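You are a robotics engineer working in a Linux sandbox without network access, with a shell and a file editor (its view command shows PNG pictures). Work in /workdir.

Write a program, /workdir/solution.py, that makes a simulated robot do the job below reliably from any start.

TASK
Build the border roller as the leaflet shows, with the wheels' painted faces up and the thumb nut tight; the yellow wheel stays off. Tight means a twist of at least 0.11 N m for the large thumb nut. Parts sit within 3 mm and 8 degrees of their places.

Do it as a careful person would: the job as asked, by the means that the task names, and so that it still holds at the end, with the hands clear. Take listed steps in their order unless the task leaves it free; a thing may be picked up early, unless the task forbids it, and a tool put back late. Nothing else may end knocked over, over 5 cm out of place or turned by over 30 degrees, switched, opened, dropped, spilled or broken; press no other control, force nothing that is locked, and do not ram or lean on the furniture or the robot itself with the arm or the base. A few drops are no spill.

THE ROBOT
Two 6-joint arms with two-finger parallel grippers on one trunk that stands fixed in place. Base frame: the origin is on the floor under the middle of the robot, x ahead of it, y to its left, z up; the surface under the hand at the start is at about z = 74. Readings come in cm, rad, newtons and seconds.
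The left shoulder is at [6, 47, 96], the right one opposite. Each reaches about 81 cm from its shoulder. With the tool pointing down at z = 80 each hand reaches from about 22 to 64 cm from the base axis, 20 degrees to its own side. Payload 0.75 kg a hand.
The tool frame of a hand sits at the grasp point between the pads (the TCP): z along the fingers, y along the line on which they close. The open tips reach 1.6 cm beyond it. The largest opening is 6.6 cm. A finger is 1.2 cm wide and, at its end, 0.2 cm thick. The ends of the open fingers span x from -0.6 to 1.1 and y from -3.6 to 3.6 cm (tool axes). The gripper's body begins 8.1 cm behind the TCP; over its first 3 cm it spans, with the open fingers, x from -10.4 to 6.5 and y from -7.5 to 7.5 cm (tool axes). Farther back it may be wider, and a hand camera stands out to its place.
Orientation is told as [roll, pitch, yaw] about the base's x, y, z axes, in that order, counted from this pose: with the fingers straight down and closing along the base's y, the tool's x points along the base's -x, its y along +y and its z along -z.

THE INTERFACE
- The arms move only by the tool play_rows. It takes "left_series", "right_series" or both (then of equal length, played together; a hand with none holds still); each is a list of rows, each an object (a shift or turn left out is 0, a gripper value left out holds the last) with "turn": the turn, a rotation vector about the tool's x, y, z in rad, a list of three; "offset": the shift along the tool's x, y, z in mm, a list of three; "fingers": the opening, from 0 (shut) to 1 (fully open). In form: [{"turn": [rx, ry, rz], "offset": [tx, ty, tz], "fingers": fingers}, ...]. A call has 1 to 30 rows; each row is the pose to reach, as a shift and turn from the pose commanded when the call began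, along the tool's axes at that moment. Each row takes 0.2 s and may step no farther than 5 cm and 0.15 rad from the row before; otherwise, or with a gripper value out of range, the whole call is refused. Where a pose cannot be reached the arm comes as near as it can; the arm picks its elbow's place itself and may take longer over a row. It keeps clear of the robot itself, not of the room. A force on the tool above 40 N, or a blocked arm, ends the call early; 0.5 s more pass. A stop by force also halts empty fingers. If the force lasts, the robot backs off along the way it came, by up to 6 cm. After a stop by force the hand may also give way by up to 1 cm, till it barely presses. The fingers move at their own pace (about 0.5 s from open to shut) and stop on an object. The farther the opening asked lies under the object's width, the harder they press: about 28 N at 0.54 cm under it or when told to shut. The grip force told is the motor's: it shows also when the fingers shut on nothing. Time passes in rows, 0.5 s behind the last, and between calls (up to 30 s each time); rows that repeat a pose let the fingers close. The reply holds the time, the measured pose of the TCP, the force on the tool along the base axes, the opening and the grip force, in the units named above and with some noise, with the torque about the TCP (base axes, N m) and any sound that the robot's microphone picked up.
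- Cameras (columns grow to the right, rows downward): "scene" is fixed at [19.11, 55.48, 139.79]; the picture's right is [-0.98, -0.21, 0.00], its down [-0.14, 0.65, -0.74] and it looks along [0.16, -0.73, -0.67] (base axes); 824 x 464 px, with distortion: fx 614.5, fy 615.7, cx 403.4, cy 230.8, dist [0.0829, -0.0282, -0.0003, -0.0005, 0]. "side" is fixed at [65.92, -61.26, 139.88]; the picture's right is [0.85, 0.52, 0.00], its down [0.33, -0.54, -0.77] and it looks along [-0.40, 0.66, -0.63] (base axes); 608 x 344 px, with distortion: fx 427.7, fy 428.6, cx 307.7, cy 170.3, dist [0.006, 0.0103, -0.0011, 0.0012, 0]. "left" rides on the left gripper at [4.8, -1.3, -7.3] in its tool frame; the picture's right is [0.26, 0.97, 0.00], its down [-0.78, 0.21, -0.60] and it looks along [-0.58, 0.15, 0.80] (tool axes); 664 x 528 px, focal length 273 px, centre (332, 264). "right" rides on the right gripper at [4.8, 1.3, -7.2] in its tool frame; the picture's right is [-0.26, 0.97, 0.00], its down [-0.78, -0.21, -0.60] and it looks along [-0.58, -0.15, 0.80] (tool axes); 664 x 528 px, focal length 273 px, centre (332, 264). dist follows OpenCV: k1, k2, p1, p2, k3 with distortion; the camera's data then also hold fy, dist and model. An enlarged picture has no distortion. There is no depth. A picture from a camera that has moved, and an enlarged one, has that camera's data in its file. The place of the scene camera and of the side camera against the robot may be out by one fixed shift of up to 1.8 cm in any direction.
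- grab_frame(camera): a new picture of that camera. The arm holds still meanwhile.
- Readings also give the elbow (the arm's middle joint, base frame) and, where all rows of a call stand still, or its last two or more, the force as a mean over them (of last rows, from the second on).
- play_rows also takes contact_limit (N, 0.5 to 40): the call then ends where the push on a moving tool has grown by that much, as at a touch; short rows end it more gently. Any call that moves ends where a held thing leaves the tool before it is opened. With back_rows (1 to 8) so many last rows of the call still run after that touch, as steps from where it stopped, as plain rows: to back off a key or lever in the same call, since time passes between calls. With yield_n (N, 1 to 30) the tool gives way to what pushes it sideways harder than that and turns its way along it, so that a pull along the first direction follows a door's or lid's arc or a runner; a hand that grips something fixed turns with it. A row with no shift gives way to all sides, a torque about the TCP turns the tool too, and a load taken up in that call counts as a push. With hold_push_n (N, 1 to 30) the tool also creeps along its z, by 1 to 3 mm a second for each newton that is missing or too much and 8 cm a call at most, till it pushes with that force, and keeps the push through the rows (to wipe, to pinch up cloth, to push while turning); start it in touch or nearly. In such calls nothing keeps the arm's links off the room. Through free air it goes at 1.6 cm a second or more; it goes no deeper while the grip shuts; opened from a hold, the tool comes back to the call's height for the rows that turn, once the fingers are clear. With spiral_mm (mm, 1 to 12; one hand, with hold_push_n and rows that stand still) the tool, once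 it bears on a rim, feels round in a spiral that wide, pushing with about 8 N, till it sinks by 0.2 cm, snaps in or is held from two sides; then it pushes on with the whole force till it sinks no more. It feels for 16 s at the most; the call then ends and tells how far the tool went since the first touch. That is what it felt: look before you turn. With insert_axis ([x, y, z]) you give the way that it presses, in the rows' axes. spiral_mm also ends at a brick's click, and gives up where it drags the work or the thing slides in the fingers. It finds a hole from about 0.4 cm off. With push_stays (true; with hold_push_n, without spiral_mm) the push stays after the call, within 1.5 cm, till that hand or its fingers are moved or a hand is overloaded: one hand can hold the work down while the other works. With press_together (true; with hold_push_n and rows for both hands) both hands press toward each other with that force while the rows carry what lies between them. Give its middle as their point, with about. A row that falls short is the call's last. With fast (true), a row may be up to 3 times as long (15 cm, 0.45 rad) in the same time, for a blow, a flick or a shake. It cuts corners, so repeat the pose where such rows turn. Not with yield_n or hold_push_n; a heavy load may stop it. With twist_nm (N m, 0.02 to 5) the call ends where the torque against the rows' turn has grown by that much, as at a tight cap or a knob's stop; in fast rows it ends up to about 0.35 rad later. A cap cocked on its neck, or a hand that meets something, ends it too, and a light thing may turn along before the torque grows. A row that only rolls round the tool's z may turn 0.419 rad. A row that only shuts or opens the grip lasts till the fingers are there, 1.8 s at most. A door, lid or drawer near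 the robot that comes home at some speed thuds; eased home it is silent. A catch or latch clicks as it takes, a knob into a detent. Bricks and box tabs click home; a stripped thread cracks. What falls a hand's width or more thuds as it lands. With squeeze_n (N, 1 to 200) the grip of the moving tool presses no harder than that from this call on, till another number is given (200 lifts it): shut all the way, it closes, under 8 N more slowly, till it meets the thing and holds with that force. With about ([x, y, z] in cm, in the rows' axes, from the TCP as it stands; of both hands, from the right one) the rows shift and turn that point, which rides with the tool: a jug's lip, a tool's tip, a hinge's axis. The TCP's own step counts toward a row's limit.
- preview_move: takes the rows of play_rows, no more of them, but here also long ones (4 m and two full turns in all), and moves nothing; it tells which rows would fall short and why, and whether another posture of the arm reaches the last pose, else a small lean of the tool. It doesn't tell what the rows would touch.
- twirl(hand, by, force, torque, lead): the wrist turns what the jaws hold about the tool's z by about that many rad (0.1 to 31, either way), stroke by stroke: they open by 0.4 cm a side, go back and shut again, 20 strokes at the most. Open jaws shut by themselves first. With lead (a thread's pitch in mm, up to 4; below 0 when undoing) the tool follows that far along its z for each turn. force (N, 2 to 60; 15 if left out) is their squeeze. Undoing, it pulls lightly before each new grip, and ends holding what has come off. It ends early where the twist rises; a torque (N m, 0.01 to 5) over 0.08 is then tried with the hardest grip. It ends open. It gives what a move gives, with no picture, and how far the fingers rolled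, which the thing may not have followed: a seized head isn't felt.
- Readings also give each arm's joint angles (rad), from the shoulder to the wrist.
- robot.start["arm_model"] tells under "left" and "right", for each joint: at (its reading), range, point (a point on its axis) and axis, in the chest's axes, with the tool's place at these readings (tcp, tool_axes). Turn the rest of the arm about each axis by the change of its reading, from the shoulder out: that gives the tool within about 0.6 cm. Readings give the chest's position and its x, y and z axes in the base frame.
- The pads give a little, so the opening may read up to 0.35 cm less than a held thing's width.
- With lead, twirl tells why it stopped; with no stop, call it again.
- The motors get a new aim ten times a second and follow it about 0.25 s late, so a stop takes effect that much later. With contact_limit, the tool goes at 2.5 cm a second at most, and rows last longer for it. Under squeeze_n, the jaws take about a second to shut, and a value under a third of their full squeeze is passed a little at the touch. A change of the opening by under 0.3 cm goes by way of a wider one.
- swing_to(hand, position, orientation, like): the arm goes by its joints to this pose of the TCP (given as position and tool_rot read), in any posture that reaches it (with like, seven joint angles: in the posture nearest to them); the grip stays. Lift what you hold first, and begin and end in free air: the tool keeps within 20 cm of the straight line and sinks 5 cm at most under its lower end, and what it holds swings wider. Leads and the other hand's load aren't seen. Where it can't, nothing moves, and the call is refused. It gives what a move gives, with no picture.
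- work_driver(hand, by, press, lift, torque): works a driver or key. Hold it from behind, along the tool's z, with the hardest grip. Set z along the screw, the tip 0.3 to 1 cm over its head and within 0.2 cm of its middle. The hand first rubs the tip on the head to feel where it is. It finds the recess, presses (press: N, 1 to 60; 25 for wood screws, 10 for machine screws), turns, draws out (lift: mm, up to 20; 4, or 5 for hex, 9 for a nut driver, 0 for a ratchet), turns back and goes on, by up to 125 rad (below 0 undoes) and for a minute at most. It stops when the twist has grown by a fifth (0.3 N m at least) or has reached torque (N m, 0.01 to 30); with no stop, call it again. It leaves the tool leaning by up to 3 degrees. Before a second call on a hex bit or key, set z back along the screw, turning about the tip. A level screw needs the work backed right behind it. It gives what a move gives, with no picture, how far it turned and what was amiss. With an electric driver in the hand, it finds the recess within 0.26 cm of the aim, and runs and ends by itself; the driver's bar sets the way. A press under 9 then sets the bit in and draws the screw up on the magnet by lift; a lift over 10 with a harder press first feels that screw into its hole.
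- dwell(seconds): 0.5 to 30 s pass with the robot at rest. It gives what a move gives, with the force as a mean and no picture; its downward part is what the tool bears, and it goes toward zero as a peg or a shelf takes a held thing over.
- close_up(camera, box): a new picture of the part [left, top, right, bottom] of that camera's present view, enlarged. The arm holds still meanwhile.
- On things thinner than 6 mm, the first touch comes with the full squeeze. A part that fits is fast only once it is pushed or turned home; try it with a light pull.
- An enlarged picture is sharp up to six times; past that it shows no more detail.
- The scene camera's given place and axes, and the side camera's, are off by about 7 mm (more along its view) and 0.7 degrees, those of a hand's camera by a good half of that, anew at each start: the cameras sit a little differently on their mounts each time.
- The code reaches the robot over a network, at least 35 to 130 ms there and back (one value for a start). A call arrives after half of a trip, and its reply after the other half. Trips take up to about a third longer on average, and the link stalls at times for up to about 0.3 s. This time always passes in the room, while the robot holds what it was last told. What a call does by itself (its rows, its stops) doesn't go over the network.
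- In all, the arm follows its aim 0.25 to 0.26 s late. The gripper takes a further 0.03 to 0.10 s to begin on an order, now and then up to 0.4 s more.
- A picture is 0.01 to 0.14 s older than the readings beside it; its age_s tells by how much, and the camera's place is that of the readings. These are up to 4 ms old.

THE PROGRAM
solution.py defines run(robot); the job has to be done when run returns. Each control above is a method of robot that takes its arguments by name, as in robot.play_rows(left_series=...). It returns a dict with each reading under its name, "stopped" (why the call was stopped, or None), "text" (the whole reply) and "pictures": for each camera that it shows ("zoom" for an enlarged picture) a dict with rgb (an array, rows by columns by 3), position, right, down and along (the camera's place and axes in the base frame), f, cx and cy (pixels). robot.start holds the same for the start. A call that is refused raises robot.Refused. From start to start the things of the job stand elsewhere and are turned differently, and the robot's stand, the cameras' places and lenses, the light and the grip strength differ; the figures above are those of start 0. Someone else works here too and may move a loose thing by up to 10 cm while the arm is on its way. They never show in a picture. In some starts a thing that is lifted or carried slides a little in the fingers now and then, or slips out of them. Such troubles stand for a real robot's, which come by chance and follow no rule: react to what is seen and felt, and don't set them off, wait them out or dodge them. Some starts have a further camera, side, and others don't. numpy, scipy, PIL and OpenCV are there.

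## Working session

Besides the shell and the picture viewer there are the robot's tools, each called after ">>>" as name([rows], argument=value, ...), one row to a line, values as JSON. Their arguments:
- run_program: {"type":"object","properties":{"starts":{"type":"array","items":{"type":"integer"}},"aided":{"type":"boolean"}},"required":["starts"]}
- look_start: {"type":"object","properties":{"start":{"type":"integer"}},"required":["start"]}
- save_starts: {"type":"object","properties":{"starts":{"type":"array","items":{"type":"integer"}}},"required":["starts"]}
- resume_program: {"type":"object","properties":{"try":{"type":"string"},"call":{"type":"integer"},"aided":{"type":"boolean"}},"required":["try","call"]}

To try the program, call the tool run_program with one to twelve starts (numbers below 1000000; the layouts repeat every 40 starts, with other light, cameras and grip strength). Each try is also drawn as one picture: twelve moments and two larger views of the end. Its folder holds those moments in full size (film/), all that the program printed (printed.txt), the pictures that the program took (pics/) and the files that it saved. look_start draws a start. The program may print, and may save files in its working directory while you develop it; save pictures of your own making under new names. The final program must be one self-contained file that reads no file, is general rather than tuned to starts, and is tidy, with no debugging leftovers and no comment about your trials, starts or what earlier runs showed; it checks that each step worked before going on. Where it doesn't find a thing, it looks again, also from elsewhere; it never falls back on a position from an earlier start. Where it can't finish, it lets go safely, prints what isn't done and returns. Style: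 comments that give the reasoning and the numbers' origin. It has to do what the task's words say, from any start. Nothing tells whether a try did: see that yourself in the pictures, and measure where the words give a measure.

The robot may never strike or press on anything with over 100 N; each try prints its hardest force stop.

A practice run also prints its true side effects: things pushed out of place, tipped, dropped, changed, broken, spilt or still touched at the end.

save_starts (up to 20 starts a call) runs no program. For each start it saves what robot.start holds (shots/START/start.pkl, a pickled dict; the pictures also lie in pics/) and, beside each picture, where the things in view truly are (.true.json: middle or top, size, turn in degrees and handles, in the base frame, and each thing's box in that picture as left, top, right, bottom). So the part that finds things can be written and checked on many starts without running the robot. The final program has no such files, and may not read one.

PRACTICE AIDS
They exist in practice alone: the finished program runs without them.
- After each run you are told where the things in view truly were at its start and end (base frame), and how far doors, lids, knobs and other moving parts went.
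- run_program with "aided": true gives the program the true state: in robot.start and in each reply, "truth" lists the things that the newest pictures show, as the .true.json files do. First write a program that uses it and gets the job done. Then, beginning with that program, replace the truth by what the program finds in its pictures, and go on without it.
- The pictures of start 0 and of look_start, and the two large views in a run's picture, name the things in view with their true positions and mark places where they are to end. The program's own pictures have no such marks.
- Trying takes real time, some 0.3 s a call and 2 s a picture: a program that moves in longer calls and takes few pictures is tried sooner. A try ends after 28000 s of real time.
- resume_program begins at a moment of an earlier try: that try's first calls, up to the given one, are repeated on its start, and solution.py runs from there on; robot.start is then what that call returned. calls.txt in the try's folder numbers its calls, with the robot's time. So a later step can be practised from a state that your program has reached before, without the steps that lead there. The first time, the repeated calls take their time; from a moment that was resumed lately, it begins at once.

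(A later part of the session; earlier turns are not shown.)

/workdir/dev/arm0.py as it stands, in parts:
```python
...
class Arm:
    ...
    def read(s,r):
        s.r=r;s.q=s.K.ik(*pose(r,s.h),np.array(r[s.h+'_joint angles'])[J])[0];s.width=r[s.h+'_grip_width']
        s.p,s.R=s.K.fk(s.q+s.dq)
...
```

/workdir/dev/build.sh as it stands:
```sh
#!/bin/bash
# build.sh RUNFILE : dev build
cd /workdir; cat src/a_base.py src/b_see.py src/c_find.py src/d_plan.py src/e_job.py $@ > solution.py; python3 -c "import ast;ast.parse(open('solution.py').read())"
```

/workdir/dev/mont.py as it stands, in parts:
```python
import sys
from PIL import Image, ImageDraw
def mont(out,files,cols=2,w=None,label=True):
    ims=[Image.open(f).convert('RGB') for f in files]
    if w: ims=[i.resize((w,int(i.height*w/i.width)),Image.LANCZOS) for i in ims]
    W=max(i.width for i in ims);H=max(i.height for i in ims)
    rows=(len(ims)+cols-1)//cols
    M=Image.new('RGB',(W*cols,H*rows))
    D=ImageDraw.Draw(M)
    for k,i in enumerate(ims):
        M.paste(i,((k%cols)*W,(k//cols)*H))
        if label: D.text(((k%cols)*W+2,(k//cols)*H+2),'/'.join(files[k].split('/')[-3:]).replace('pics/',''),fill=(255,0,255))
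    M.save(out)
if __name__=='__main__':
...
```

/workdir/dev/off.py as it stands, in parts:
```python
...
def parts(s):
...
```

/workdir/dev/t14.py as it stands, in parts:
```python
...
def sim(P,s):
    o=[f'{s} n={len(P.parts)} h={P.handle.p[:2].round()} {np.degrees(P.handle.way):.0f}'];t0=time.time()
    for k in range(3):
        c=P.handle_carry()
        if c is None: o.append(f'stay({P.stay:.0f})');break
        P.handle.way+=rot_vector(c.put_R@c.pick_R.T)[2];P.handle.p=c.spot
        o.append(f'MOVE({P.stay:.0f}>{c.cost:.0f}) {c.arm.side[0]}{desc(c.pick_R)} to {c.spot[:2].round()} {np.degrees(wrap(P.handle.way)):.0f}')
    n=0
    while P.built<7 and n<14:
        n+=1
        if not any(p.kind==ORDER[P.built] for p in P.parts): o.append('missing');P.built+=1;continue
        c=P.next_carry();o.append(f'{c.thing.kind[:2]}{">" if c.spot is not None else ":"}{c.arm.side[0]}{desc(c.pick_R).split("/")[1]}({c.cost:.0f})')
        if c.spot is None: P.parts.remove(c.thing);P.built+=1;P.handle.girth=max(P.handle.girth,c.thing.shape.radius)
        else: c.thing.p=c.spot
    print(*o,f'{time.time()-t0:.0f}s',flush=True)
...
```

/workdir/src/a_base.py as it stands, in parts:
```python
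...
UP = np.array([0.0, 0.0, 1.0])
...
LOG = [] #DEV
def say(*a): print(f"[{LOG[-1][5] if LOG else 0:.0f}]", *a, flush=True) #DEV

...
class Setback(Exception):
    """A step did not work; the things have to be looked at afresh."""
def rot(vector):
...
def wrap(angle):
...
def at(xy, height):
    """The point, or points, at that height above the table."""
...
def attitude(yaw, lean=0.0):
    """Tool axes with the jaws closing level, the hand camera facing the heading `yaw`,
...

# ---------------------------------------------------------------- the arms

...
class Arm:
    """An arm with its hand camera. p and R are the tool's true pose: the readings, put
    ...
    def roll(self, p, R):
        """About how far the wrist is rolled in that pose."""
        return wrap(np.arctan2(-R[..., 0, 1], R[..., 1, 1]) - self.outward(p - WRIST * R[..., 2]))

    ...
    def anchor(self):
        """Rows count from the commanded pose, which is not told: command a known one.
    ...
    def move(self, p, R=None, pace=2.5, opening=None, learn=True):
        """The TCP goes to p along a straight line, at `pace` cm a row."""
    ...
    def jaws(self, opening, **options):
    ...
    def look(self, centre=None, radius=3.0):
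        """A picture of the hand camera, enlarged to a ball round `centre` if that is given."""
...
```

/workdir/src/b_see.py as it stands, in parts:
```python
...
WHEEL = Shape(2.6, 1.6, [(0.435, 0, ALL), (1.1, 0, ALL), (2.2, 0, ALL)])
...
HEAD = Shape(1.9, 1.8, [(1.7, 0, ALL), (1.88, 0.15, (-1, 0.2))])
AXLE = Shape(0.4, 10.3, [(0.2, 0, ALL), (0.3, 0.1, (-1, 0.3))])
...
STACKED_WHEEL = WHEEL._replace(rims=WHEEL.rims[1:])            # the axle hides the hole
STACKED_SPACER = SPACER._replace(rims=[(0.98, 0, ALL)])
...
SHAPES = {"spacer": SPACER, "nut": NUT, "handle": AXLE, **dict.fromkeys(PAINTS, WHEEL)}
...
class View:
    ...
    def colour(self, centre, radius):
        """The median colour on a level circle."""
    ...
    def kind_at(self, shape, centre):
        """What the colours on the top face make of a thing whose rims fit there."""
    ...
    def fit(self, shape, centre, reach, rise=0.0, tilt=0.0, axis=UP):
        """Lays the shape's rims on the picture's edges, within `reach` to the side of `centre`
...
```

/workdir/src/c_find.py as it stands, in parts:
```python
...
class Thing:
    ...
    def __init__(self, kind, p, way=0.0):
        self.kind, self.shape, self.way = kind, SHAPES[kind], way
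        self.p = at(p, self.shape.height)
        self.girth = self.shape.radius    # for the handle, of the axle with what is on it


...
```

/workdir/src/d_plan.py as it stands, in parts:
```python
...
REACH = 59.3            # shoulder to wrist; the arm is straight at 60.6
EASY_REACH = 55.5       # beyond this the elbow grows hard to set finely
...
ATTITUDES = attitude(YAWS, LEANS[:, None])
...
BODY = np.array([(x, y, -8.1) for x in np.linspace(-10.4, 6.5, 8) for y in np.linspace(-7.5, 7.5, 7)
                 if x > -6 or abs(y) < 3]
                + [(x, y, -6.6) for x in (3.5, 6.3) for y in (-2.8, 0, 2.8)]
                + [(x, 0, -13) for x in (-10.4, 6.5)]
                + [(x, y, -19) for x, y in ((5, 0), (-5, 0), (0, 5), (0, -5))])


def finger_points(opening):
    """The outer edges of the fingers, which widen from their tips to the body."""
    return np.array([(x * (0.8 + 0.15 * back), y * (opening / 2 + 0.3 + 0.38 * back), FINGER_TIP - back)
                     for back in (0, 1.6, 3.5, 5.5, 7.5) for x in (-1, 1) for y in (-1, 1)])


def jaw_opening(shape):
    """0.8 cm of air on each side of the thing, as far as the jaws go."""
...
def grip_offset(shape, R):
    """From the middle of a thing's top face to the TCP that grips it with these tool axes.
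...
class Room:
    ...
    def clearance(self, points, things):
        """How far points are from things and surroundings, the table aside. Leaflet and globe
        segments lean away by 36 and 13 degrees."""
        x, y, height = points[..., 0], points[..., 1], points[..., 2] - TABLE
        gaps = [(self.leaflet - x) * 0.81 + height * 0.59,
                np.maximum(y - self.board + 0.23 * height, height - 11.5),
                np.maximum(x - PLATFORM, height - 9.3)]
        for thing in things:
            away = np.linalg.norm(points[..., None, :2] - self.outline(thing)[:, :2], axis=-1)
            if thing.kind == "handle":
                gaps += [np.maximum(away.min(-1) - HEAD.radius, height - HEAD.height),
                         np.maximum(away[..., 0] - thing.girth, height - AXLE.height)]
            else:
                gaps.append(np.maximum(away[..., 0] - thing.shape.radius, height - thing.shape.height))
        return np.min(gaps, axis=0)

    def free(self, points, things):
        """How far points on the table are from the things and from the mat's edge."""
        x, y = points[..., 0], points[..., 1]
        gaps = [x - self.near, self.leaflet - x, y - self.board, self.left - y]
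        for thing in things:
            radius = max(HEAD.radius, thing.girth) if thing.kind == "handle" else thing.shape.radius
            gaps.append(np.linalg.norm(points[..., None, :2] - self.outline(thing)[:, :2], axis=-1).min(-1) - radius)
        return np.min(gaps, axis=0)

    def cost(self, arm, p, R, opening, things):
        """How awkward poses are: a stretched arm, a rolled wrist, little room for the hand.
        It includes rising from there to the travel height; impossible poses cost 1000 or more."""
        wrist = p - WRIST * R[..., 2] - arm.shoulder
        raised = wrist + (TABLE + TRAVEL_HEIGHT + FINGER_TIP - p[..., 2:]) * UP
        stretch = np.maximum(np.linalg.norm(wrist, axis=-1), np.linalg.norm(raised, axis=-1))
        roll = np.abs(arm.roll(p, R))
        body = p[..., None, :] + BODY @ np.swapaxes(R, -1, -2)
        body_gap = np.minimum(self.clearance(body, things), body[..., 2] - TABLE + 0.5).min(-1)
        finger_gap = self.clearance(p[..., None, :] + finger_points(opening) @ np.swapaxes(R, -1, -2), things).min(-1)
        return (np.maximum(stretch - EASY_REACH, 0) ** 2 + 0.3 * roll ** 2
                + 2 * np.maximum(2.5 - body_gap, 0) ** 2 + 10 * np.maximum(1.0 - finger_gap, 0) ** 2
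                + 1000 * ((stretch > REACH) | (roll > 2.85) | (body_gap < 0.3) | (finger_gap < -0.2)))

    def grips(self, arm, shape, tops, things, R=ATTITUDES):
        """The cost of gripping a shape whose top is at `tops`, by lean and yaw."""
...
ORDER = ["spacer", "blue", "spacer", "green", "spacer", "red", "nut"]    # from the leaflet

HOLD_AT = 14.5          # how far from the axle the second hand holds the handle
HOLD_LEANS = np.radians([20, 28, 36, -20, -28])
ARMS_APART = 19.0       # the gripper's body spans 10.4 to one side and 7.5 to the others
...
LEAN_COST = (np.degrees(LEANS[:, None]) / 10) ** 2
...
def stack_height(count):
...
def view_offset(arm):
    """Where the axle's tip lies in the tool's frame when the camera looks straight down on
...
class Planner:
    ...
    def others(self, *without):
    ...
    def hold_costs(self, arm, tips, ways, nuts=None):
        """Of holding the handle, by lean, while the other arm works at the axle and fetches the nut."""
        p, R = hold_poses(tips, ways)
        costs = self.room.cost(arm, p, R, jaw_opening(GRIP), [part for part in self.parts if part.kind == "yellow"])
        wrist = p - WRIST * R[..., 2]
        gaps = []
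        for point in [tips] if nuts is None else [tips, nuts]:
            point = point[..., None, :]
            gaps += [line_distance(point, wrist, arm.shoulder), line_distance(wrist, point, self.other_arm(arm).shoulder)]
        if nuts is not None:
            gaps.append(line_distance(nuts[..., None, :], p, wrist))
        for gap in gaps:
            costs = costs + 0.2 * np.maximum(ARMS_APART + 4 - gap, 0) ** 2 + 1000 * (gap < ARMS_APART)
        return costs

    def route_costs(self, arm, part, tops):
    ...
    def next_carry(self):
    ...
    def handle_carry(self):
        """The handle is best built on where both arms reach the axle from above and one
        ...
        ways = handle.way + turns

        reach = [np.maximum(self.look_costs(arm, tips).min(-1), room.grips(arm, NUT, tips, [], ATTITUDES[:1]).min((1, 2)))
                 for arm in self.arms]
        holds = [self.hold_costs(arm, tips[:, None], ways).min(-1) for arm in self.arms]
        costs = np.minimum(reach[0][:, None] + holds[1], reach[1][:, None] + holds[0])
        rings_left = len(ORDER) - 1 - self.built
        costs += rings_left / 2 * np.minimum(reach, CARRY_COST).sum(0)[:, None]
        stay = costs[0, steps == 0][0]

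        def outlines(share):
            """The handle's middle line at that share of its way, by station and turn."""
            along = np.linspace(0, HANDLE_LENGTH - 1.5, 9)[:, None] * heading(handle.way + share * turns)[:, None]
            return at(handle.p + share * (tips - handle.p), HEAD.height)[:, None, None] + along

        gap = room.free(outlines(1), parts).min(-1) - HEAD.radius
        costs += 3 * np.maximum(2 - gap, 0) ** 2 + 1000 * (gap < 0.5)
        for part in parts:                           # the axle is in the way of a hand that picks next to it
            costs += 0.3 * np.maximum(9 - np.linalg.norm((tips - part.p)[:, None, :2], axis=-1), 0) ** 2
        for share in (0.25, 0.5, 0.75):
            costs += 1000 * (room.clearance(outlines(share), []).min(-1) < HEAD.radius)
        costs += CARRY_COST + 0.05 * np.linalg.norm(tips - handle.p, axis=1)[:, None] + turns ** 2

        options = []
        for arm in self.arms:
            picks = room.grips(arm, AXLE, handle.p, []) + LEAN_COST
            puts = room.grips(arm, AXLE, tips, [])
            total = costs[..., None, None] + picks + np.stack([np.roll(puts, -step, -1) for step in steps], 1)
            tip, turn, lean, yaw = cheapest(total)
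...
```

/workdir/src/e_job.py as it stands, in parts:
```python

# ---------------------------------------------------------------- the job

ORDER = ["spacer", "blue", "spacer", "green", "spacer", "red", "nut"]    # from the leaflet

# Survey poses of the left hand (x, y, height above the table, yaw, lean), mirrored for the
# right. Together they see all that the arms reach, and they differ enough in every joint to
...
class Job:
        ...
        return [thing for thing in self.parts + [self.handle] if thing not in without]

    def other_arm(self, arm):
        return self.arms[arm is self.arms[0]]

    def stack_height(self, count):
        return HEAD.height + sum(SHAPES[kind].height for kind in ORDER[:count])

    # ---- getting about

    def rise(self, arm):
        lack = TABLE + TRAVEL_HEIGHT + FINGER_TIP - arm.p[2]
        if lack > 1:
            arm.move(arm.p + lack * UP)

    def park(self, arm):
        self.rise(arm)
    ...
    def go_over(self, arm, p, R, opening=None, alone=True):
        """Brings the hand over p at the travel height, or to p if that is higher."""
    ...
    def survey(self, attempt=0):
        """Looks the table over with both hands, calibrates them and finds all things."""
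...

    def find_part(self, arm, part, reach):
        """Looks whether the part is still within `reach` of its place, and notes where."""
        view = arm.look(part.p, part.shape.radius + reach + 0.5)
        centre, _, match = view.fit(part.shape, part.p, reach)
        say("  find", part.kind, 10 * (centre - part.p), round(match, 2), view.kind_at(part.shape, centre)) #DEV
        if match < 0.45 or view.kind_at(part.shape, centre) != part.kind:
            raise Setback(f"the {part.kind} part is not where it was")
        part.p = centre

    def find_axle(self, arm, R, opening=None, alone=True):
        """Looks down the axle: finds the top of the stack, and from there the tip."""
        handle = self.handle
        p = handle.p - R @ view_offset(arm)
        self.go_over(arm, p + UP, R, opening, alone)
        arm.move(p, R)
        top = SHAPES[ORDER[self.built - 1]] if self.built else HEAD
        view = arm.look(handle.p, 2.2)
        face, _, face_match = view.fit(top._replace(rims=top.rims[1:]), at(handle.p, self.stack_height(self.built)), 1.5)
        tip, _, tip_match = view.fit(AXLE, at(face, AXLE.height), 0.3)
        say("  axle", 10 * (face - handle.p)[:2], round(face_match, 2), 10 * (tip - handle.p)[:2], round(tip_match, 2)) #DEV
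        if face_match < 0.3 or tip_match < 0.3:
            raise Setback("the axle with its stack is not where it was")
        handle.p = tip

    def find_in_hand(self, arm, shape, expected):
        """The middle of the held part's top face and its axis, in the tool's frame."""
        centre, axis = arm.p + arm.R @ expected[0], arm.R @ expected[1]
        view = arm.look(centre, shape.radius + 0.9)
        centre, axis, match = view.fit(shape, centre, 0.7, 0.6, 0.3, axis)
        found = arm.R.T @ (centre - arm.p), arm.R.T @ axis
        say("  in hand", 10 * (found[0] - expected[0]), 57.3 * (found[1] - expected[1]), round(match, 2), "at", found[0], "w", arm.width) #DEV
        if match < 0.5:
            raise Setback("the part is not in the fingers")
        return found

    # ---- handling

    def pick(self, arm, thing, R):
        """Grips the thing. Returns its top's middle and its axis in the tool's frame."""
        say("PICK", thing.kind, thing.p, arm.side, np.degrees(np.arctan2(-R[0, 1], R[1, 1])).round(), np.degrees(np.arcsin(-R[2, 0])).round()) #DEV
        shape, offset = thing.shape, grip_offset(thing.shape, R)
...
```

View /workdir/dev/m.png

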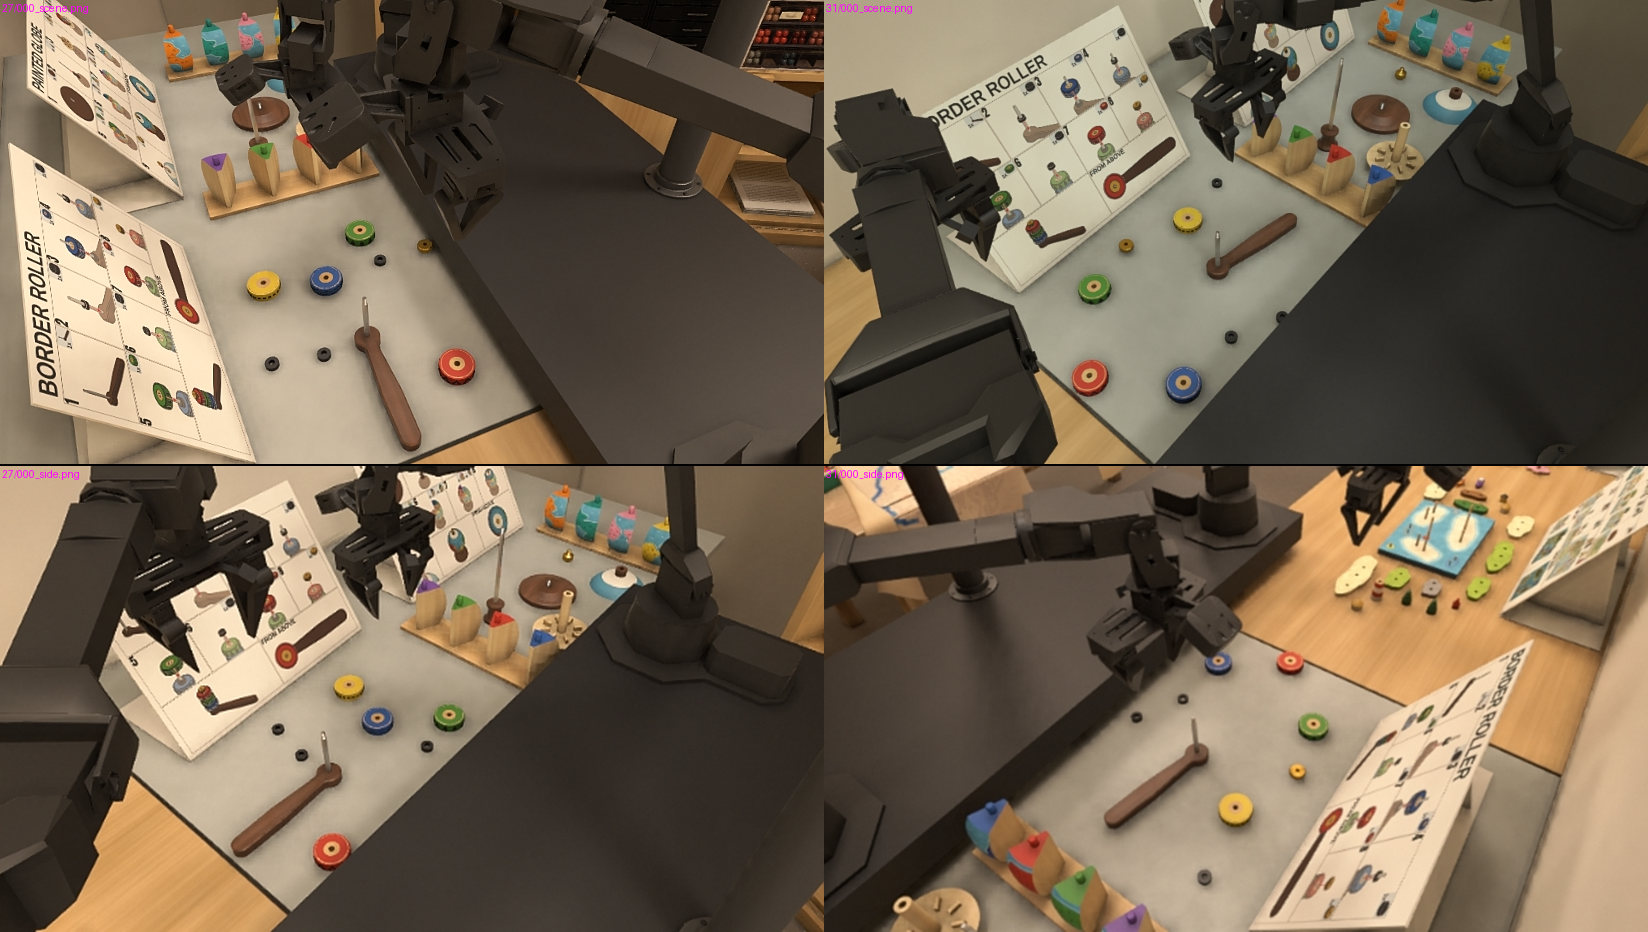

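```bash
cd /workdir; python3 - <<'E'
d=open('src/d_plan.py').read()
d=d.replace('''                         np.maximum(away[..., 0] - thing.girth, height - AXLE.height)]''','''                         np.maximum(away[..., 0] - WHEEL.radius, height - AXLE.height)]''')
d=d.replace('''            radius = max(HEAD.radius, thing.girth) if thing.kind == "handle" else thing.shape.radius
''','''            radius = WHEEL.radius if thing.kind == "handle" else thing.shape.radius
''')
d=d.replace('''        return (np.maximum(stretch - EASY_REACH, 0) ** 2 + 0.3 * roll ** 2
                + 2 * np.maximum(2.5 - body_gap, 0) ** 2 + 10 * np.maximum(1.0 - finger_gap, 0) ** 2
                + 1000 * ((stretch > REACH) | (roll > 2.85) | (body_gap < 0.3) | (finger_gap < -0.2)))
''','''        return (shortfall(REACH - stretch, 0, REACH - EASY_REACH, 1) + 0.3 * roll ** 2 + IMPOSSIBLE * (roll > 2.85)
                + shortfall(body_gap, *BODY_GAP) + shortfall(finger_gap, -0.2, 1.0, 10))
''')
d=d.replace('''        body = p[..., None, :] + BODY @ np.swapaxes(R, -1, -2)
''','''        body = placed(BODY, p, R)
''').replace('self.clearance(p[..., None, :] + finger_points(opening) @ np.swapaxes(R, -1, -2), things)','self.clearance(placed(finger_points(opening), p, R), things)')
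d=d.replace('''        It includes rising from there to the travel height; impossible poses cost 1000 or more."""''','''        It includes rising from there to the travel height."""''')
d=d.replace('''def finger_points(''','''BODY_GAP = (0.3, 2.5, 2)     # least and wanted room round the body, and its weight
IMPOSSIBLE = 1000.0


def shortfall(gap, least, wanted, weight):
    """The cost of having less room than wanted."""
    return weight * np.maximum(wanted - gap, 0) ** 2 + IMPOSSIBLE * (gap < least)


def placed(points, p, R):
    """Points of the tool, at its poses p and R."""
    return p[..., None, :] + points @ np.swapaxes(R, -1, -2)


def finger_points(''').replace('''(0, -5))])


BODY_GAP''','''(0, -5))])
BODY_GAP''')
d=d.replace('''        for gap in gaps:
            costs = costs + 0.2 * np.maximum(ARMS_APART + 4 - gap, 0) ** 2 + 1000 * (gap < ARMS_APART)
        return costs
''','''        return costs + sum(shortfall(gap, ARMS_APART, ARMS_APART + 4, 0.2) for gap in gaps)

    def crowding(self, part, tips):
        """The cost of picking the part when the axle stands at `tips`."""
        things = self.others(part, self.handle)
        costs = np.min([self.room.grips(arm, part.shape, part.p, things) for arm in self.arms], axis=0) + LEAN_COST
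        body = placed(BODY, part.p + grip_offset(part.shape, ATTITUDES), ATTITUDES) - tips[:, None, None, None]
        gap = np.maximum(np.hypot(body[..., 0], body[..., 1]) - WHEEL.radius, body[..., 2]).min(-1)
        return (costs + shortfall(gap, *BODY_GAP)).min((1, 2))
''')
d=d.replace('''        stay = costs[0, steps == 0][0]
''','''        costs += sum(self.crowding(part, tips) for part in parts if part.kind in ORDER)[:, None]
        stay = costs[0, steps == 0][0]
''')
d=d.replace('''        gap = room.free(outlines(1), parts).min(-1) - HEAD.radius
        costs += 3 * np.maximum(2 - gap, 0) ** 2 + 1000 * (gap < 0.5)
        for part in parts:                           # the axle is in the way of a hand that picks next to it
            costs += 0.3 * np.maximum(9 - np.linalg.norm((tips - part.p)[:, None, :2], axis=-1), 0) ** 2
''','''        costs += shortfall(room.free(outlines(1), parts).min(-1) - HEAD.radius, 0.5, 2, 3)
''').replace('costs += 1000 * (room.clearance','costs += IMPOSSIBLE * (room.clearance')
open('src/d_plan.py','w').write(d)

c=open('src/c_find.py').read()
c=c.replace('''        self.girth = self.shape.radius    # for the handle, of the axle with what is on it
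''','')
open('src/c_find.py','w').write(c)

e=open('src/e_job.py').read()
head='''

# ---------------------------------------------------------------- the job

'''+e[e.index('# Survey poses'):e.index('HOLD_AT =')].rstrip()+'''


class Job(Planner):
    def __init__(self, robot):
        super().__init__([Arm(robot, "left"), Arm(robot, "right")])
        self.robot = robot
        self.busy = list(self.arms)     # the arms that are not parked
        self.sightings = []

'''
mid=e[e.index('    # ---- getting about'):e.index('    def find_part')]
tail='''    def find_part(self, arm, part, reach):
        """Looks whether the part is still within `reach` of its place, and notes where."""
        view = arm.look(part.p, part.shape.radius + reach + 0.5)
        centre, _, match = view.fit(part.shape, part.p, reach)
        say("  find", part.kind, 10 * (centre - part.p)[:2], round(match, 2), view.kind_at(part.shape, centre)) #DEV
        if match < 0.45 or view.kind_at(part.shape, centre) != part.kind:
            raise Setback(f"the {part.kind} part is not where it was")
        part.p = centre

    def widest_face(self):
        """The widest face of the work that shows from above, and its middle: the last
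        wheel's, or else the handle's head."""
        count = self.built // 2 * 2
        return STACKED_WHEEL if count else HEAD, at(self.handle.p, stack_height(count))

    def find_handle_head(self, arm, reach):
        shape, expected = self.widest_face()
        centre, _, match = arm.look(expected, shape.radius + reach + 0.5).fit(shape, expected, reach)
        say("  head", 10 * (centre - expected)[:2], round(match, 2)) #DEV
        if match < 0.35:
            raise Setback("the handle is not where it was")
        self.handle.p = at(centre, AXLE.height)

    def find_axle(self, arm, R, alone=True):
        """Looks straight down the axle, with the tool upright at the yaw of R. The tip is
        small, so the work under it is found first. Returns the view."""
        handle, R = self.handle, attitude(yaw_of(R))
        p = handle.p - R @ view_offset(arm)
        self.go_over(arm, p + UP, R, alone=alone)
        arm.move(p, R)
        view = arm.look(handle.p, 3.0)
        face, _, face_match = view.fit(*self.widest_face(), 1.5)
        tip, _, tip_match = view.fit(AXLE, at(face, AXLE.height), 0.3)
        say("  axle", 10 * (face - handle.p)[:2], round(face_match, 2), 10 * (tip - handle.p)[:2], round(tip_match, 2)) #DEV
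        if face_match < 0.3 or tip_match < 0.3:
            raise Setback("the axle with its stack is not where it was")
        handle.p = tip
        return view

    def is_seated(self, view, count):
        """Whether part number `count` of ORDER lies at its height round the axle."""
        kind = ORDER[count - 1]
        expected = at(self.handle.p, stack_height(count))
        shape = STACKED_SPACER if kind == "spacer" else STACKED_WHEEL
        centre, _, match = view.fit(shape, expected, 0.25, 0.5)
        say("  seated?", kind, 10 * (centre - expected), round(match, 2), view.kind_at(SHAPES[kind], centre), np.log(view.colour(centre, .75)[::2] / view.colour(centre, .75)[1])) #DEV
        return True

    def find_in_hand(self, arm, shape, expected):
        """The middle of the held part's top face and its axis, in the tool's frame."""
        centre, axis = arm.p + arm.R @ expected[0], arm.R @ expected[1]
        view = arm.look(centre, shape.radius + 0.9)
        centre, axis, match = view.fit(shape, centre, 0.7, 0.6, 0.3, axis)
        found = arm.R.T @ (centre - arm.p), arm.R.T @ axis
        say("  in hand", 10 * (found[0] - expected[0]), 57.3 * (found[1] - expected[1]), round(match, 2), "at", found[0], "w", arm.width) #DEV
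        if match < 0.5:
            raise Setback("the part is not in the fingers")
        return found

    # ---- handling

    def close_on(self, arm, shape, p, R):
        """Comes down to p in ever shorter steps, each of which corrects the last, and grips."""
        for height in (1.8, 0.7, 0.0):
            arm.move(p + height * UP, R)
        arm.jaws(0)
        say("  closed", arm.width, 10 * (arm.p - p)) #DEV
        if abs(arm.width - 2 * shape.radius + 0.15) > 0.45:
            raise Setback("the fingers did not close on the part")

    def pick(self, arm, thing, R):
        """Grips the thing. Returns its top's middle and its axis in the tool's frame."""
        say("PICK", thing.kind, thing.p[:2], arm.side, np.degrees(yaw_of(R)).round(), np.degrees(np.arcsin(-R[2, 0])).round()) #DEV
        shape, offset = thing.shape, grip_offset(thing.shape, R)
        self.go_over(arm, thing.p + offset, R, jaw_opening(shape))
        if thing is self.handle:
            self.find_handle_head(arm, 2.0)
            arm.move(thing.p + offset + 5.5 * UP, R)
            self.find_handle_head(arm, 0.8)
        else:
            self.find_part(arm, thing, 2.0)
            arm.move(thing.p + offset + 3.5 * UP, R)
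            self.find_part(arm, thing, 0.8)
        self.close_on(arm, shape, thing.p + offset, R)
        return arm.R.T @ (thing.p - arm.p), arm.R.T @ UP

    def upright(self, hold, R):
        """The tool axes nearest to R with which the held part stands upright."""
        return rot(np.cross(R @ hold[1], UP)) @ R

    def bring(self, arm, hold, top, R, **options):
        """Moves the held thing's top to that point. Returns how far it is off."""
        arm.move(top - R @ hold[0], R, **options)
        return arm.p + arm.R @ hold[0] - top

    def let_go(self, arm, shape):
        arm.jaws(jaw_opening(shape))
        self.rise(arm)

    def set_down(self, arm, thing, hold, spot, R):
        top = at(spot, thing.shape.height)
        for height in (2.5, 0.8, -0.1):
            miss = self.bring(arm, hold, top + height * UP, R, learn=height > 0)
        say("  set down", 10 * miss) #DEV
        thing.p = at(top + miss, thing.shape.height)
        self.let_go(arm, thing.shape)

    def move_handle(self, carry):
        """Carries the handle by its axle, just high enough to clear the parts."""
        arm, handle = carry.arm, self.handle
        hold = self.pick(arm, handle, carry.pick_R)
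        say("  to", carry.spot[:2], np.degrees(wrap(yaw_of(carry.put_R) - yaw_of(carry.pick_R)))) #DEV
        self.bring(arm, hold, handle.p + 3 * UP, carry.pick_R, pace=1.0)
        arm.look() #DEV
        self.bring(arm, hold, carry.spot + 3 * UP, carry.put_R, pace=1.5)
        arm.look() #DEV
        handle.way += yaw_of(carry.put_R) - yaw_of(carry.pick_R)
        self.set_down(arm, handle, hold, carry.spot, carry.put_R)
        self.find_handle_head(arm, 2.0)

    def relay(self, carry):
        """Sets a part down where it can be taken to the axle."""
        arm, part = carry.arm, carry.thing
        hold = self.pick(arm, part, carry.pick_R)
        self.rise(arm)
        say("  relay to", carry.spot[:2]) #DEV
        self.go_over(arm, carry.spot - carry.put_R @ hold[0], carry.put_R)
        hold = self.find_in_hand(arm, part.shape, hold)
        self.set_down(arm, part, hold, carry.spot, self.upright(hold, carry.put_R))

    def aim(self, arm, shape, hold, R, alone=True):
        """Brings the held part's hole just over the axle's tip. Returns the hold and the
        tool's axes, both as measured on the way."""
        self.find_axle(arm, R, alone)
        hold = self.find_in_hand(arm, shape, hold)
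        R = self.upright(hold, R)
        for height in (2.2, 1.3, 0.8, 0.4):
            miss = self.bring(arm, hold, self.handle.p + (shape.height + height) * UP, R)
        say("  aimed", 10 * miss) #DEV
        return hold, R

    def thread(self, carry):
        """Puts a ring over the axle's tip and slides it down to the stack."""
        arm, part, shape = carry.arm, carry.thing, carry.thing.shape
        hold = self.pick(arm, part, carry.pick_R)
        self.rise(arm)
        hold = self.find_in_hand(arm, shape, hold)
        say("  THREAD", np.degrees(yaw_of(carry.put_R)).round()) #DEV
        hold, R = self.aim(arm, shape, hold, carry.put_R)
        entry = self.handle.p + shape.height * UP
        seat = at(entry, stack_height(self.built + 1) + 0.2)
        for depth in (0.5, 1.0, 1.8, 2.6):
            if entry[2] - depth > seat[2]:
                miss = self.bring(arm, hold, entry - depth * UP, R, pace=0.5, learn=False)
                say("    depth", depth, 10 * miss, arm.reply[arm.side + "_ft_force"]) #DEV
        miss = self.bring(arm, hold, seat, R, pace=1.5, learn=False)
        say("    seat", 10 * miss) #DEV
        self.let_go(arm, shape)
        self.parts.remove(part)
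        self.built += 1
        self.is_seated(self.find_axle(arm, R), self.built)

    def build_stack(self):
        for _ in range(3):
            carry = self.handle_carry()
            if carry is None:
                break
            self.move_handle(carry)
        while self.built < len(ORDER) - 1:
            carry = self.next_carry()
            say("cost", round(carry.cost)) #DEV
            if carry.spot is None:
                self.thread(carry)
            else:
                self.relay(carry)
'''
open('src/e_job.py','w').write(head+mid+tail)
a=open('src/a_base.py').read()
a=a.replace('''# ---------------------------------------------------------------- the arms''','''def yaw_of(R):
    return np.arctan2(-R[..., 0, 1], R[..., 1, 1])


# ---------------------------------------------------------------- the arms''')
a=a.replace('wrap(np.arctan2(-R[..., 0, 1], R[..., 1, 1]) - self','wrap(yaw_of(R) - self')
open('src/a_base.py','w').write(a)
E
cat > dev/run1.py <<'E'


def dump(job, name):
    S = dict(errors=[a.errors for a in job.arms], lag=[a.lag for a in job.arms], command=[a.command for a in job.arms], mat=[a.mat_colour for a in job.arms], clear=[a.clear for a in job.arms],
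             busy=[a.side for a in job.busy], things=[(t.kind, t.p, t.way) for t in job.others()], room=vars(job.room), built=job.built, start=job.robot.start)
    pickle.dump(S, open(name, "wb"))


def run(robot):
    job = Job(robot)
    try:
        for arm in job.arms: arm.anchor()
        job.survey()
        job.build_stack()
        carry = job.next_carry()
        if carry.spot is not None: job.relay(carry)
        dump(job, "state.pkl")
    except (Setback, Trouble) as e:
        say("FAILED", e)
    finally:
        pickle.dump(LOG, open("log.pkl", "wb"))
E
sed -i 's/;P.handle.girth=max(P.handle.girth,c.thing.shape.radius)//' dev/t14.py
dev/build.sh dev/run1.py; cd dev; (python3 t14.py 27 0 33 > a.txt &  python3 t14.py 31 9 35 37 > b.txt; wait); cat a.txt b.txt
```

```text
27 n=8 h=[34.  4.] 89 MOVE(1083>34) l-45/0 to [22.  2.] 44 stay(21) sp:r-0(1) bl:r0(1) sp:l10(2) gr:r0(0) sp:l15(7) re:l-10(5) nu>r10(22) nu:r0(1) 7s
0 n=8 h=[37. -3.] -156 MOVE(2132>34) r15/0 to [34.  0.] -81 stay(19) sp:r-10(3) bl:l10(3) sp:r10(4) gr:r0(1) sp:r-20(9) re:l-10(4) nu:l0(9) 3s
33 n=8 h=[43.  9.] -91 stay(58) sp:l25(14) bl:l10(2) sp>r10(18) sp:l0(2) gr>r-20(27) gr:l15(7) sp>r35(31) sp:l0(2) re:l-10(3) nu>l10(15) nu:l0(1) 60s
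31 n=8 h=[35. -2.] -101 MOVE(1066>37) r60/0 to [34.  0.] -101 stay(25) sp:r0(2) bl:l-10(3) sp:r10(7) gr:l0(1) sp:l-0(7) re:l0(1) nu>l20(19) nu:l0(2) 7s
9 n=8 h=[57. 12.] 178 MOVE(1661>59) l-15/20 to [34.  0.] 58 stay(34) sp:l0(1) bl:l0(1) sp:l0(1) gr:r-28(31) sp:l20(10) re:l10(3) nu>l40(42) nu:r0(8) 13s
35 n=8 h=[57. -4.] 80 MOVE(2320>72) r75/35 to [32. -2.] -40 stay(26) sp:r0(0) bl:l10(12) sp:r0(0) gr:r0(1) sp:r0(0) re:l20(14) nu>r25(29) nu:l0(3) 12s
37 n=8 h=[53. 15.] -145 MOVE(99>62) l-60/10 to [46. 10.] -85 stay(47) sp:l0(1) bl:l0(1) sp:l0(1) gr:l20(10) sp:l20(10) re:l10(3) nu:l0(3) 3s
```

>>> run_program(starts=[13,18,4,3])

```text
start 13: the program ran to its end; ended at 71 s after 39 calls; force stops 0; side effects: none; picture: runs/011_start13/film.png
truly, at the start (base frame, cm): roller handle middle [34.0, 2.8, 79.1], turned -10.0 degrees; black spacer middle [45.6, 12.8, 74.4], turned 86.0 degrees; blue wave wheel middle [55.6, 20.0, 74.8], turned 88.0 degrees; black spacer middle [33.7, 15.3, 74.4], turned -63.0 degrees; green tree wheel middle [28.5, -9.5, 74.8], turned -134.0 degrees; black spacer middle [34.8, -20.9, 74.4], turned 2.0 degrees; red hill wheel middle [48.8, 2.5, 74.8], turned 107.0 degrees; large thumb nut middle [29.3, 21.2, 74.7], turned -20.0 degrees; red globe segment middle [35.6, -30.3, 79.9], turned -90.0 degrees; blue globe segment middle [27.4, -30.3, 79.9], turned -90.0 degrees; green globe segment middle [43.8, -30.3, 79.9], turned -90.0 degrees; drying board middle [39.7, -30.0, 74.9], turned -90.0 degrees; yellow road wheel middle [50.7, -7.0, 74.8], turned -129.0 degrees; purple globe segment middle [52.0, -30.3, 79.9], turned -90.0 degrees; globe pillar middle [43.2, -40.5, 84.0], turned 180.0 degrees; model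 hut middle [43.8, 47.8, 75.3], turned 180.0 degrees
truly, at the end (base frame, cm): roller handle middle [34.0, 2.8, 79.1], turned -10.0 degrees; black spacer middle [45.6, 12.8, 74.4], turned 86.0 degrees; blue wave wheel middle [55.6, 20.0, 74.8], turned 88.0 degrees; black spacer middle [33.7, 15.3, 74.4], turned -63.0 degrees; green tree wheel middle [28.5, -9.5, 74.8], turned -134.0 degrees; black spacer middle [34.8, -20.9, 74.4], turned 2.0 degrees; red hill wheel middle [48.8, 2.5, 74.8], turned 107.0 degrees; large thumb nut middle [29.3, 21.2, 74.7], turned -20.0 degrees; blue globe segment middle [27.4, -30.3, 79.9], turned -90.0 degrees; red globe segment middle [35.6, -30.3, 79.9], turned -90.0 degrees; yellow road wheel middle [50.7, -7.0, 74.8], turned -129.0 degrees; green globe segment middle [43.8, -30.3, 79.9], turned -90.0 degrees; south cap middle [29.7, -43.0, 79.3], turned -90.0 degrees; drying board middle [39.7, -30.0, 74.9], turned -90.0 degrees; globe pillar middle [43.2, -40.5, 84.0], turned 180.0 degrees; purple globe segment middle [52.0, -30.3, 79.9], turned -90.0 degrees
[55] survey [('blue', [55.5, 20.0]), ('green', [28.3, -9.4]), ('red', [48.6, 2.6]), ('yellow', [50.5, -6.9]), ('spacer', [33.6, 15.5]), ('spacer', [45.4, 12.9]), ('spacer', [34.6, -20.7]), ('nut', [29.2, 21.4]), ('handle', [26.2, 4.2])] -9.0 0.8171985 0.29855796726900924 {'leaflet': np.float64(59.50075695685361), 'board': np.float64(-24.79999999999977), 'left': np.float64(26.800000000000978), 'near': np.float64(20.19999999999997)}
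[55]   errors [ 1.2   0.34 -0.3  -3.25  0.56 -0.27] [ 6.14  0.64 -2.16] [ 0.11 -0.26 -0.2 ]
[55]   errors [ 0.27  0.12 -0.36 -0.63  0.94  2.39] [-1.69 -1.36  3.88] [-0.14 -0.06  0.02]
[55] PICK handle [26.2  4.2] left -75.0 0.0
[71]   head [-3.89  2.32] 0.19
[71] FAILED the handle is not where it was

start 18: the program ran to its end; ended at 67 s after 38 calls; force stops 0; side effects: none; picture: runs/011_start18/film.png
truly, at the start (base frame, cm): roller handle middle [28.1, -5.2, 79.1], turned -165.0 degrees; black spacer middle [19.9, -19.0, 74.4], turned 49.0 degrees; blue wave wheel middle [45.9, -2.6, 74.8], turned 7.0 degrees; black spacer middle [29.0, -20.7, 74.4], turned 43.0 degrees; green tree wheel middle [35.1, 7.0, 74.8], turned -101.0 degrees; black spacer middle [29.2, -26.5, 74.4], turned 48.0 degrees; red hill wheel middle [46.9, 13.6, 74.8], turned -53.0 degrees; large thumb nut middle [35.5, 13.6, 74.7], turned -74.0 degrees; yellow road wheel middle [45.7, -12.0, 74.8], turned -129.0 degrees; red globe segment middle [30.6, -35.3, 79.9], turned -90.0 degrees; green globe segment middle [38.8, -35.3, 79.9], turned -90.0 degrees; blue globe segment middle [22.4, -35.3, 79.9], turned -90.0 degrees; purple globe segment middle [47.0, -35.3, 79.9], turned -90.0 degrees; drying board middle [34.7, -35.0, 74.9], turned -90.0 degrees; model hut middle [38.8, 42.8, 75.3], turned 180.0 degrees; leaflet middle [66.6, -6.6, 87.3], turned -100.0 degrees
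truly, at the end (base frame, cm): roller handle middle [28.1, -5.2, 79.1], turned -165.0 degrees; black spacer middle [19.9, -19.0, 74.4], turned 49.0 degrees; blue wave wheel middle [45.9, -2.6, 74.8], turned 7.0 degrees; black spacer middle [29.0, -20.7, 74.4], turned 43.0 degrees; green tree wheel middle [35.1, 7.0, 74.8], turned -101.0 degrees; black spacer middle [29.2, -26.5, 74.4], turned 48.0 degrees; red hill wheel middle [46.9, 13.6, 74.8], turned -53.0 degrees; large thumb nut middle [35.5, 13.6, 74.7], turned -74.0 degrees; yellow road wheel middle [45.7, -12.0, 74.8], turned -129.0 degrees; leaflet middle [66.6, -6.6, 87.3], turned -100.0 degrees; green globe segment middle [38.8, -35.3, 79.9], turned -90.0 degrees; red globe segment middle [30.6, -35.3, 79.9], turned -90.0 degrees; drying board middle [34.7, -35.0, 74.9], turned -90.0 degrees; purple globe segment middle [47.0, -35.3, 79.9], turned -90.0 degrees; blue globe segment middle [22.4, -35.3, 79.9], turned -90.0 degrees; long sand layer middle [34.0, 52.4, 74.5], turned -90.0 degrees
[52] survey [('blue', [45.8, -2.1]), ('green', [34.9, 7.3]), ('red', [46.6, 14.0]), ('yellow', [45.7, -11.6]), ('spacer', [29.3, -26.3]), ('spacer', [29.0, -20.4]), ('spacer', [19.9, -18.8]), ('nut', [35.2, 13.9]), ('handle', [35.6, -3.0])] -165.0 0.82874405 0.23870537062200267 {'leaflet': np.float64(50.57370158935015), 'board': np.float64(-29.999999999999844), 'left': np.float64(22.400000000000915), 'near': np.float64(18.199999999999978)}
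[52]   errors [-0.22  0.06  0.05 -1.16  1.66  2.18] [3.61 0.16 6.24] [0.31 0.41 0.25]
[52]   errors [-0.16 -0.23  0.13  2.05 -0.88  0.83] [  5.54   1.62 -10.26] [0.08 0.04 0.04]
[52] PICK handle [35.6 -3. ] right 15.0 0.0
[66]   head [1.97 3.46] 0.21
[66] FAILED the handle is not where it was

start 4: the program ran to its end; ended at 71 s after 40 calls; force stops 0; side effects: none; picture: runs/011_start4/film.png
truly, at the start (base frame, cm): roller handle middle [40.5, -11.7, 79.1], turned -167.0 degrees; black spacer middle [33.1, 15.0, 74.4], turned -75.0 degrees; blue wave wheel middle [46.2, 11.4, 74.8], turned -49.0 degrees; black spacer middle [35.7, 4.6, 74.4], turned 93.0 degrees; green tree wheel middle [35.7, -27.4, 74.8], turned 41.0 degrees; black spacer middle [49.3, -21.2, 74.4], turned -173.0 degrees; red hill wheel middle [39.4, -0.7, 74.8], turned 0.0 degrees; large thumb nut middle [34.6, -19.2, 74.7], turned 150.0 degrees; blue globe segment middle [32.4, -40.3, 79.9], turned -90.0 degrees; red globe segment middle [40.6, -40.3, 79.9], turned -90.0 degrees; green globe segment middle [48.8, -40.3, 79.9], turned -90.0 degrees; yellow road wheel middle [55.7, -17.0, 74.8], turned -129.0 degrees; drying board middle [44.7, -40.0, 74.9], turned -90.0 degrees; purple globe segment middle [57.0, -40.3, 79.9], turned -90.0 degrees; leaflet middle [72.1, -7.0, 87.3], turned -94.0 degrees; globe pillar middle [48.2, -50.5, 84.0], turned 180.0 degrees
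truly, at the end (base frame, cm): roller handle middle [40.5, -11.7, 79.1], turned -167.0 degrees; black spacer middle [33.1, 15.0, 74.4], turned -75.0 degrees; blue wave wheel middle [46.2, 11.4, 74.8], turned -49.0 degrees; black spacer middle [35.7, 4.6, 74.4], turned 93.0 degrees; green tree wheel middle [35.7, -27.4, 74.8], turned 41.0 degrees; black spacer middle [49.3, -21.2, 74.4], turned -173.0 degrees; red hill wheel middle [39.4, -0.7, 74.8], turned 0.0 degrees; large thumb nut middle [34.6, -19.2, 74.7], turned 150.0 degrees; yellow road wheel middle [55.7, -17.0, 74.8], turned -129.0 degrees; leaflet middle [72.1, -7.0, 87.3], turned -94.0 degrees; green globe segment middle [48.8, -40.3, 79.9], turned -90.0 degrees; red globe segment middle [40.6, -40.3, 79.9], turned -90.0 degrees; drying board middle [44.7, -40.0, 74.9], turned -90.0 degrees; purple globe segment middle [57.0, -40.3, 79.9], turned -90.0 degrees; blue globe segment middle [32.4, -40.3, 79.9], turned -90.0 degrees; model hut middle [48.8, 37.8, 75.3], turned 180.0 degrees
[56] survey [('blue', [46.6, 11.4]), ('green', [36.0, -27.4]), ('red', [39.7, -0.8]), ('yellow', [56.0, -17.1]), ('spacer', [33.5, 15.0]), ('spacer', [36.0, 4.6]), ('spacer', [49.6, -21.3]), ('nut', [34.9, -19.2]), ('handle', [48.2, -10.2])] -168.0 0.7466003 0.3244745576737799 {'leaflet': np.float64(60.00189515807302), 'board': np.float64(-34.999999999999915), 'left': np.float64(17.00000000000084), 'near': np.float64(25.59999999999995)}
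[56]   errors [ 0.48 -0.17 -0.42 -0.92  0.01  0.08] [ 3.87 -3.74  0.18] [-0.43 -0.37 -0.26]
[56]   errors [-0.39  0.07  0.05  0.75 -0.73 -2.89] [-4.3  -0.97  2.22] [-0.28  0.29  0.15]
[56] PICK handle [ 48.2 -10.2] right 15.0 10.0
[70]   head [3.57 2.48] 0.36
[71]   head [0.3  0.18] 0.34
[71] FAILED the handle is not where it was

start 3: the program ran to its end; ended at 71 s after 39 calls; force stops 0; side effects: none; picture: runs/011_start3/film.png
truly, at the start (base frame, cm): roller handle middle [43.5, 19.3, 79.1], turned -175.0 degrees; black spacer middle [27.2, -18.1, 74.4], turned 67.0 degrees; blue wave wheel middle [47.7, 31.4, 74.8], turned 147.0 degrees; black spacer middle [49.4, 12.4, 74.4], turned 4.0 degrees; green tree wheel middle [26.3, -3.1, 74.8], turned -132.0 degrees; black spacer middle [24.3, -13.9, 74.4], turned -179.0 degrees; red hill wheel middle [27.0, 16.9, 74.8], turned 138.0 degrees; large thumb nut middle [48.4, 5.2, 74.7], turned -89.0 degrees; yellow road wheel middle [45.7, -2.0, 74.8], turned -129.0 degrees; red globe segment middle [30.6, -25.3, 79.9], turned -90.0 degrees; blue globe segment middle [22.4, -25.3, 79.9], turned -90.0 degrees; green globe segment middle [38.8, -25.3, 79.9], turned -90.0 degrees; drying board middle [34.7, -25.0, 74.9], turned -90.0 degrees; purple globe segment middle [47.0, -25.3, 79.9], turned -90.0 degrees; model hut middle [38.8, 52.8, 75.3], turned 180.0 degrees; leaflet middle [68.7, 5.7, 87.3], turned -85.0 degrees
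truly, at the end (base frame, cm): roller handle middle [43.5, 19.3, 79.1], turned -175.0 degrees; black spacer middle [27.2, -18.1, 74.4], turned 67.0 degrees; blue wave wheel middle [47.7, 31.4, 74.8], turned 147.0 degrees; black spacer middle [49.4, 12.4, 74.4], turned 4.0 degrees; green tree wheel middle [26.3, -3.1, 74.8], turned -132.0 degrees; black spacer middle [24.3, -13.9, 74.4], turned -179.0 degrees; red hill wheel middle [27.0, 16.9, 74.8], turned 138.0 degrees; large thumb nut middle [48.4, 5.2, 74.7], turned -89.0 degrees; leaflet middle [68.7, 5.7, 87.3], turned -85.0 degrees; yellow road wheel middle [45.7, -2.0, 74.8], turned -129.0 degrees; red globe segment middle [30.6, -25.3, 79.9], turned -90.0 degrees; blue globe segment middle [22.4, -25.3, 79.9], turned -90.0 degrees; green globe segment middle [38.8, -25.3, 79.9], turned -90.0 degrees; globe pillar middle [38.2, -35.5, 84.0], turned 180.0 degrees; south cap middle [24.7, -38.0, 79.3], turned -90.0 degrees; drying board middle [34.7, -25.0, 74.9], turned -90.0 degrees
[56] survey [('blue', [47.2, 31.4]), ('green', [25.7, -3.1]), ('red', [26.5, 17.0]), ('yellow', [45.2, -1.9]), ('spacer', [23.8, -13.8]), ('spacer', [26.6, -18.0]), ('spacer', [48.8, 12.5]), ('nut', [47.8, 5.3]), ('handle', [50.8, 20.2])] -174.0 0.8320045 0.24293271435794356 {'leaflet': np.float64(54.79999999999986), 'board': np.float64(-21.029667301192386), 'left': np.float64(32.00000000000105), 'near': np.float64(17.79999999999998)}
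[56]   errors [ 0.78  0.44 -0.15 -2.37  1.11  3.18] [ 3.21  1.6  -9.6 ] [ 0.09 -0.14 -0.19]
[56]   errors [-0.11 -0.34  0.49  0.26  0.89  2.58] [-3.86  1.14 -2.78] [-0.14  0.01  0.05]
[56] PICK handle [50.8 20.2] left 15.0 0.0
[71]   head [1.15 0.55] 0.19
[71] FAILED the handle is not where it was
```

```bash
cd /workdir; python3 dev/mont.py dev/m.png 3 500 $(ls runs/011_start*/pics/*zoom.png)
```

```text
(no output)
```

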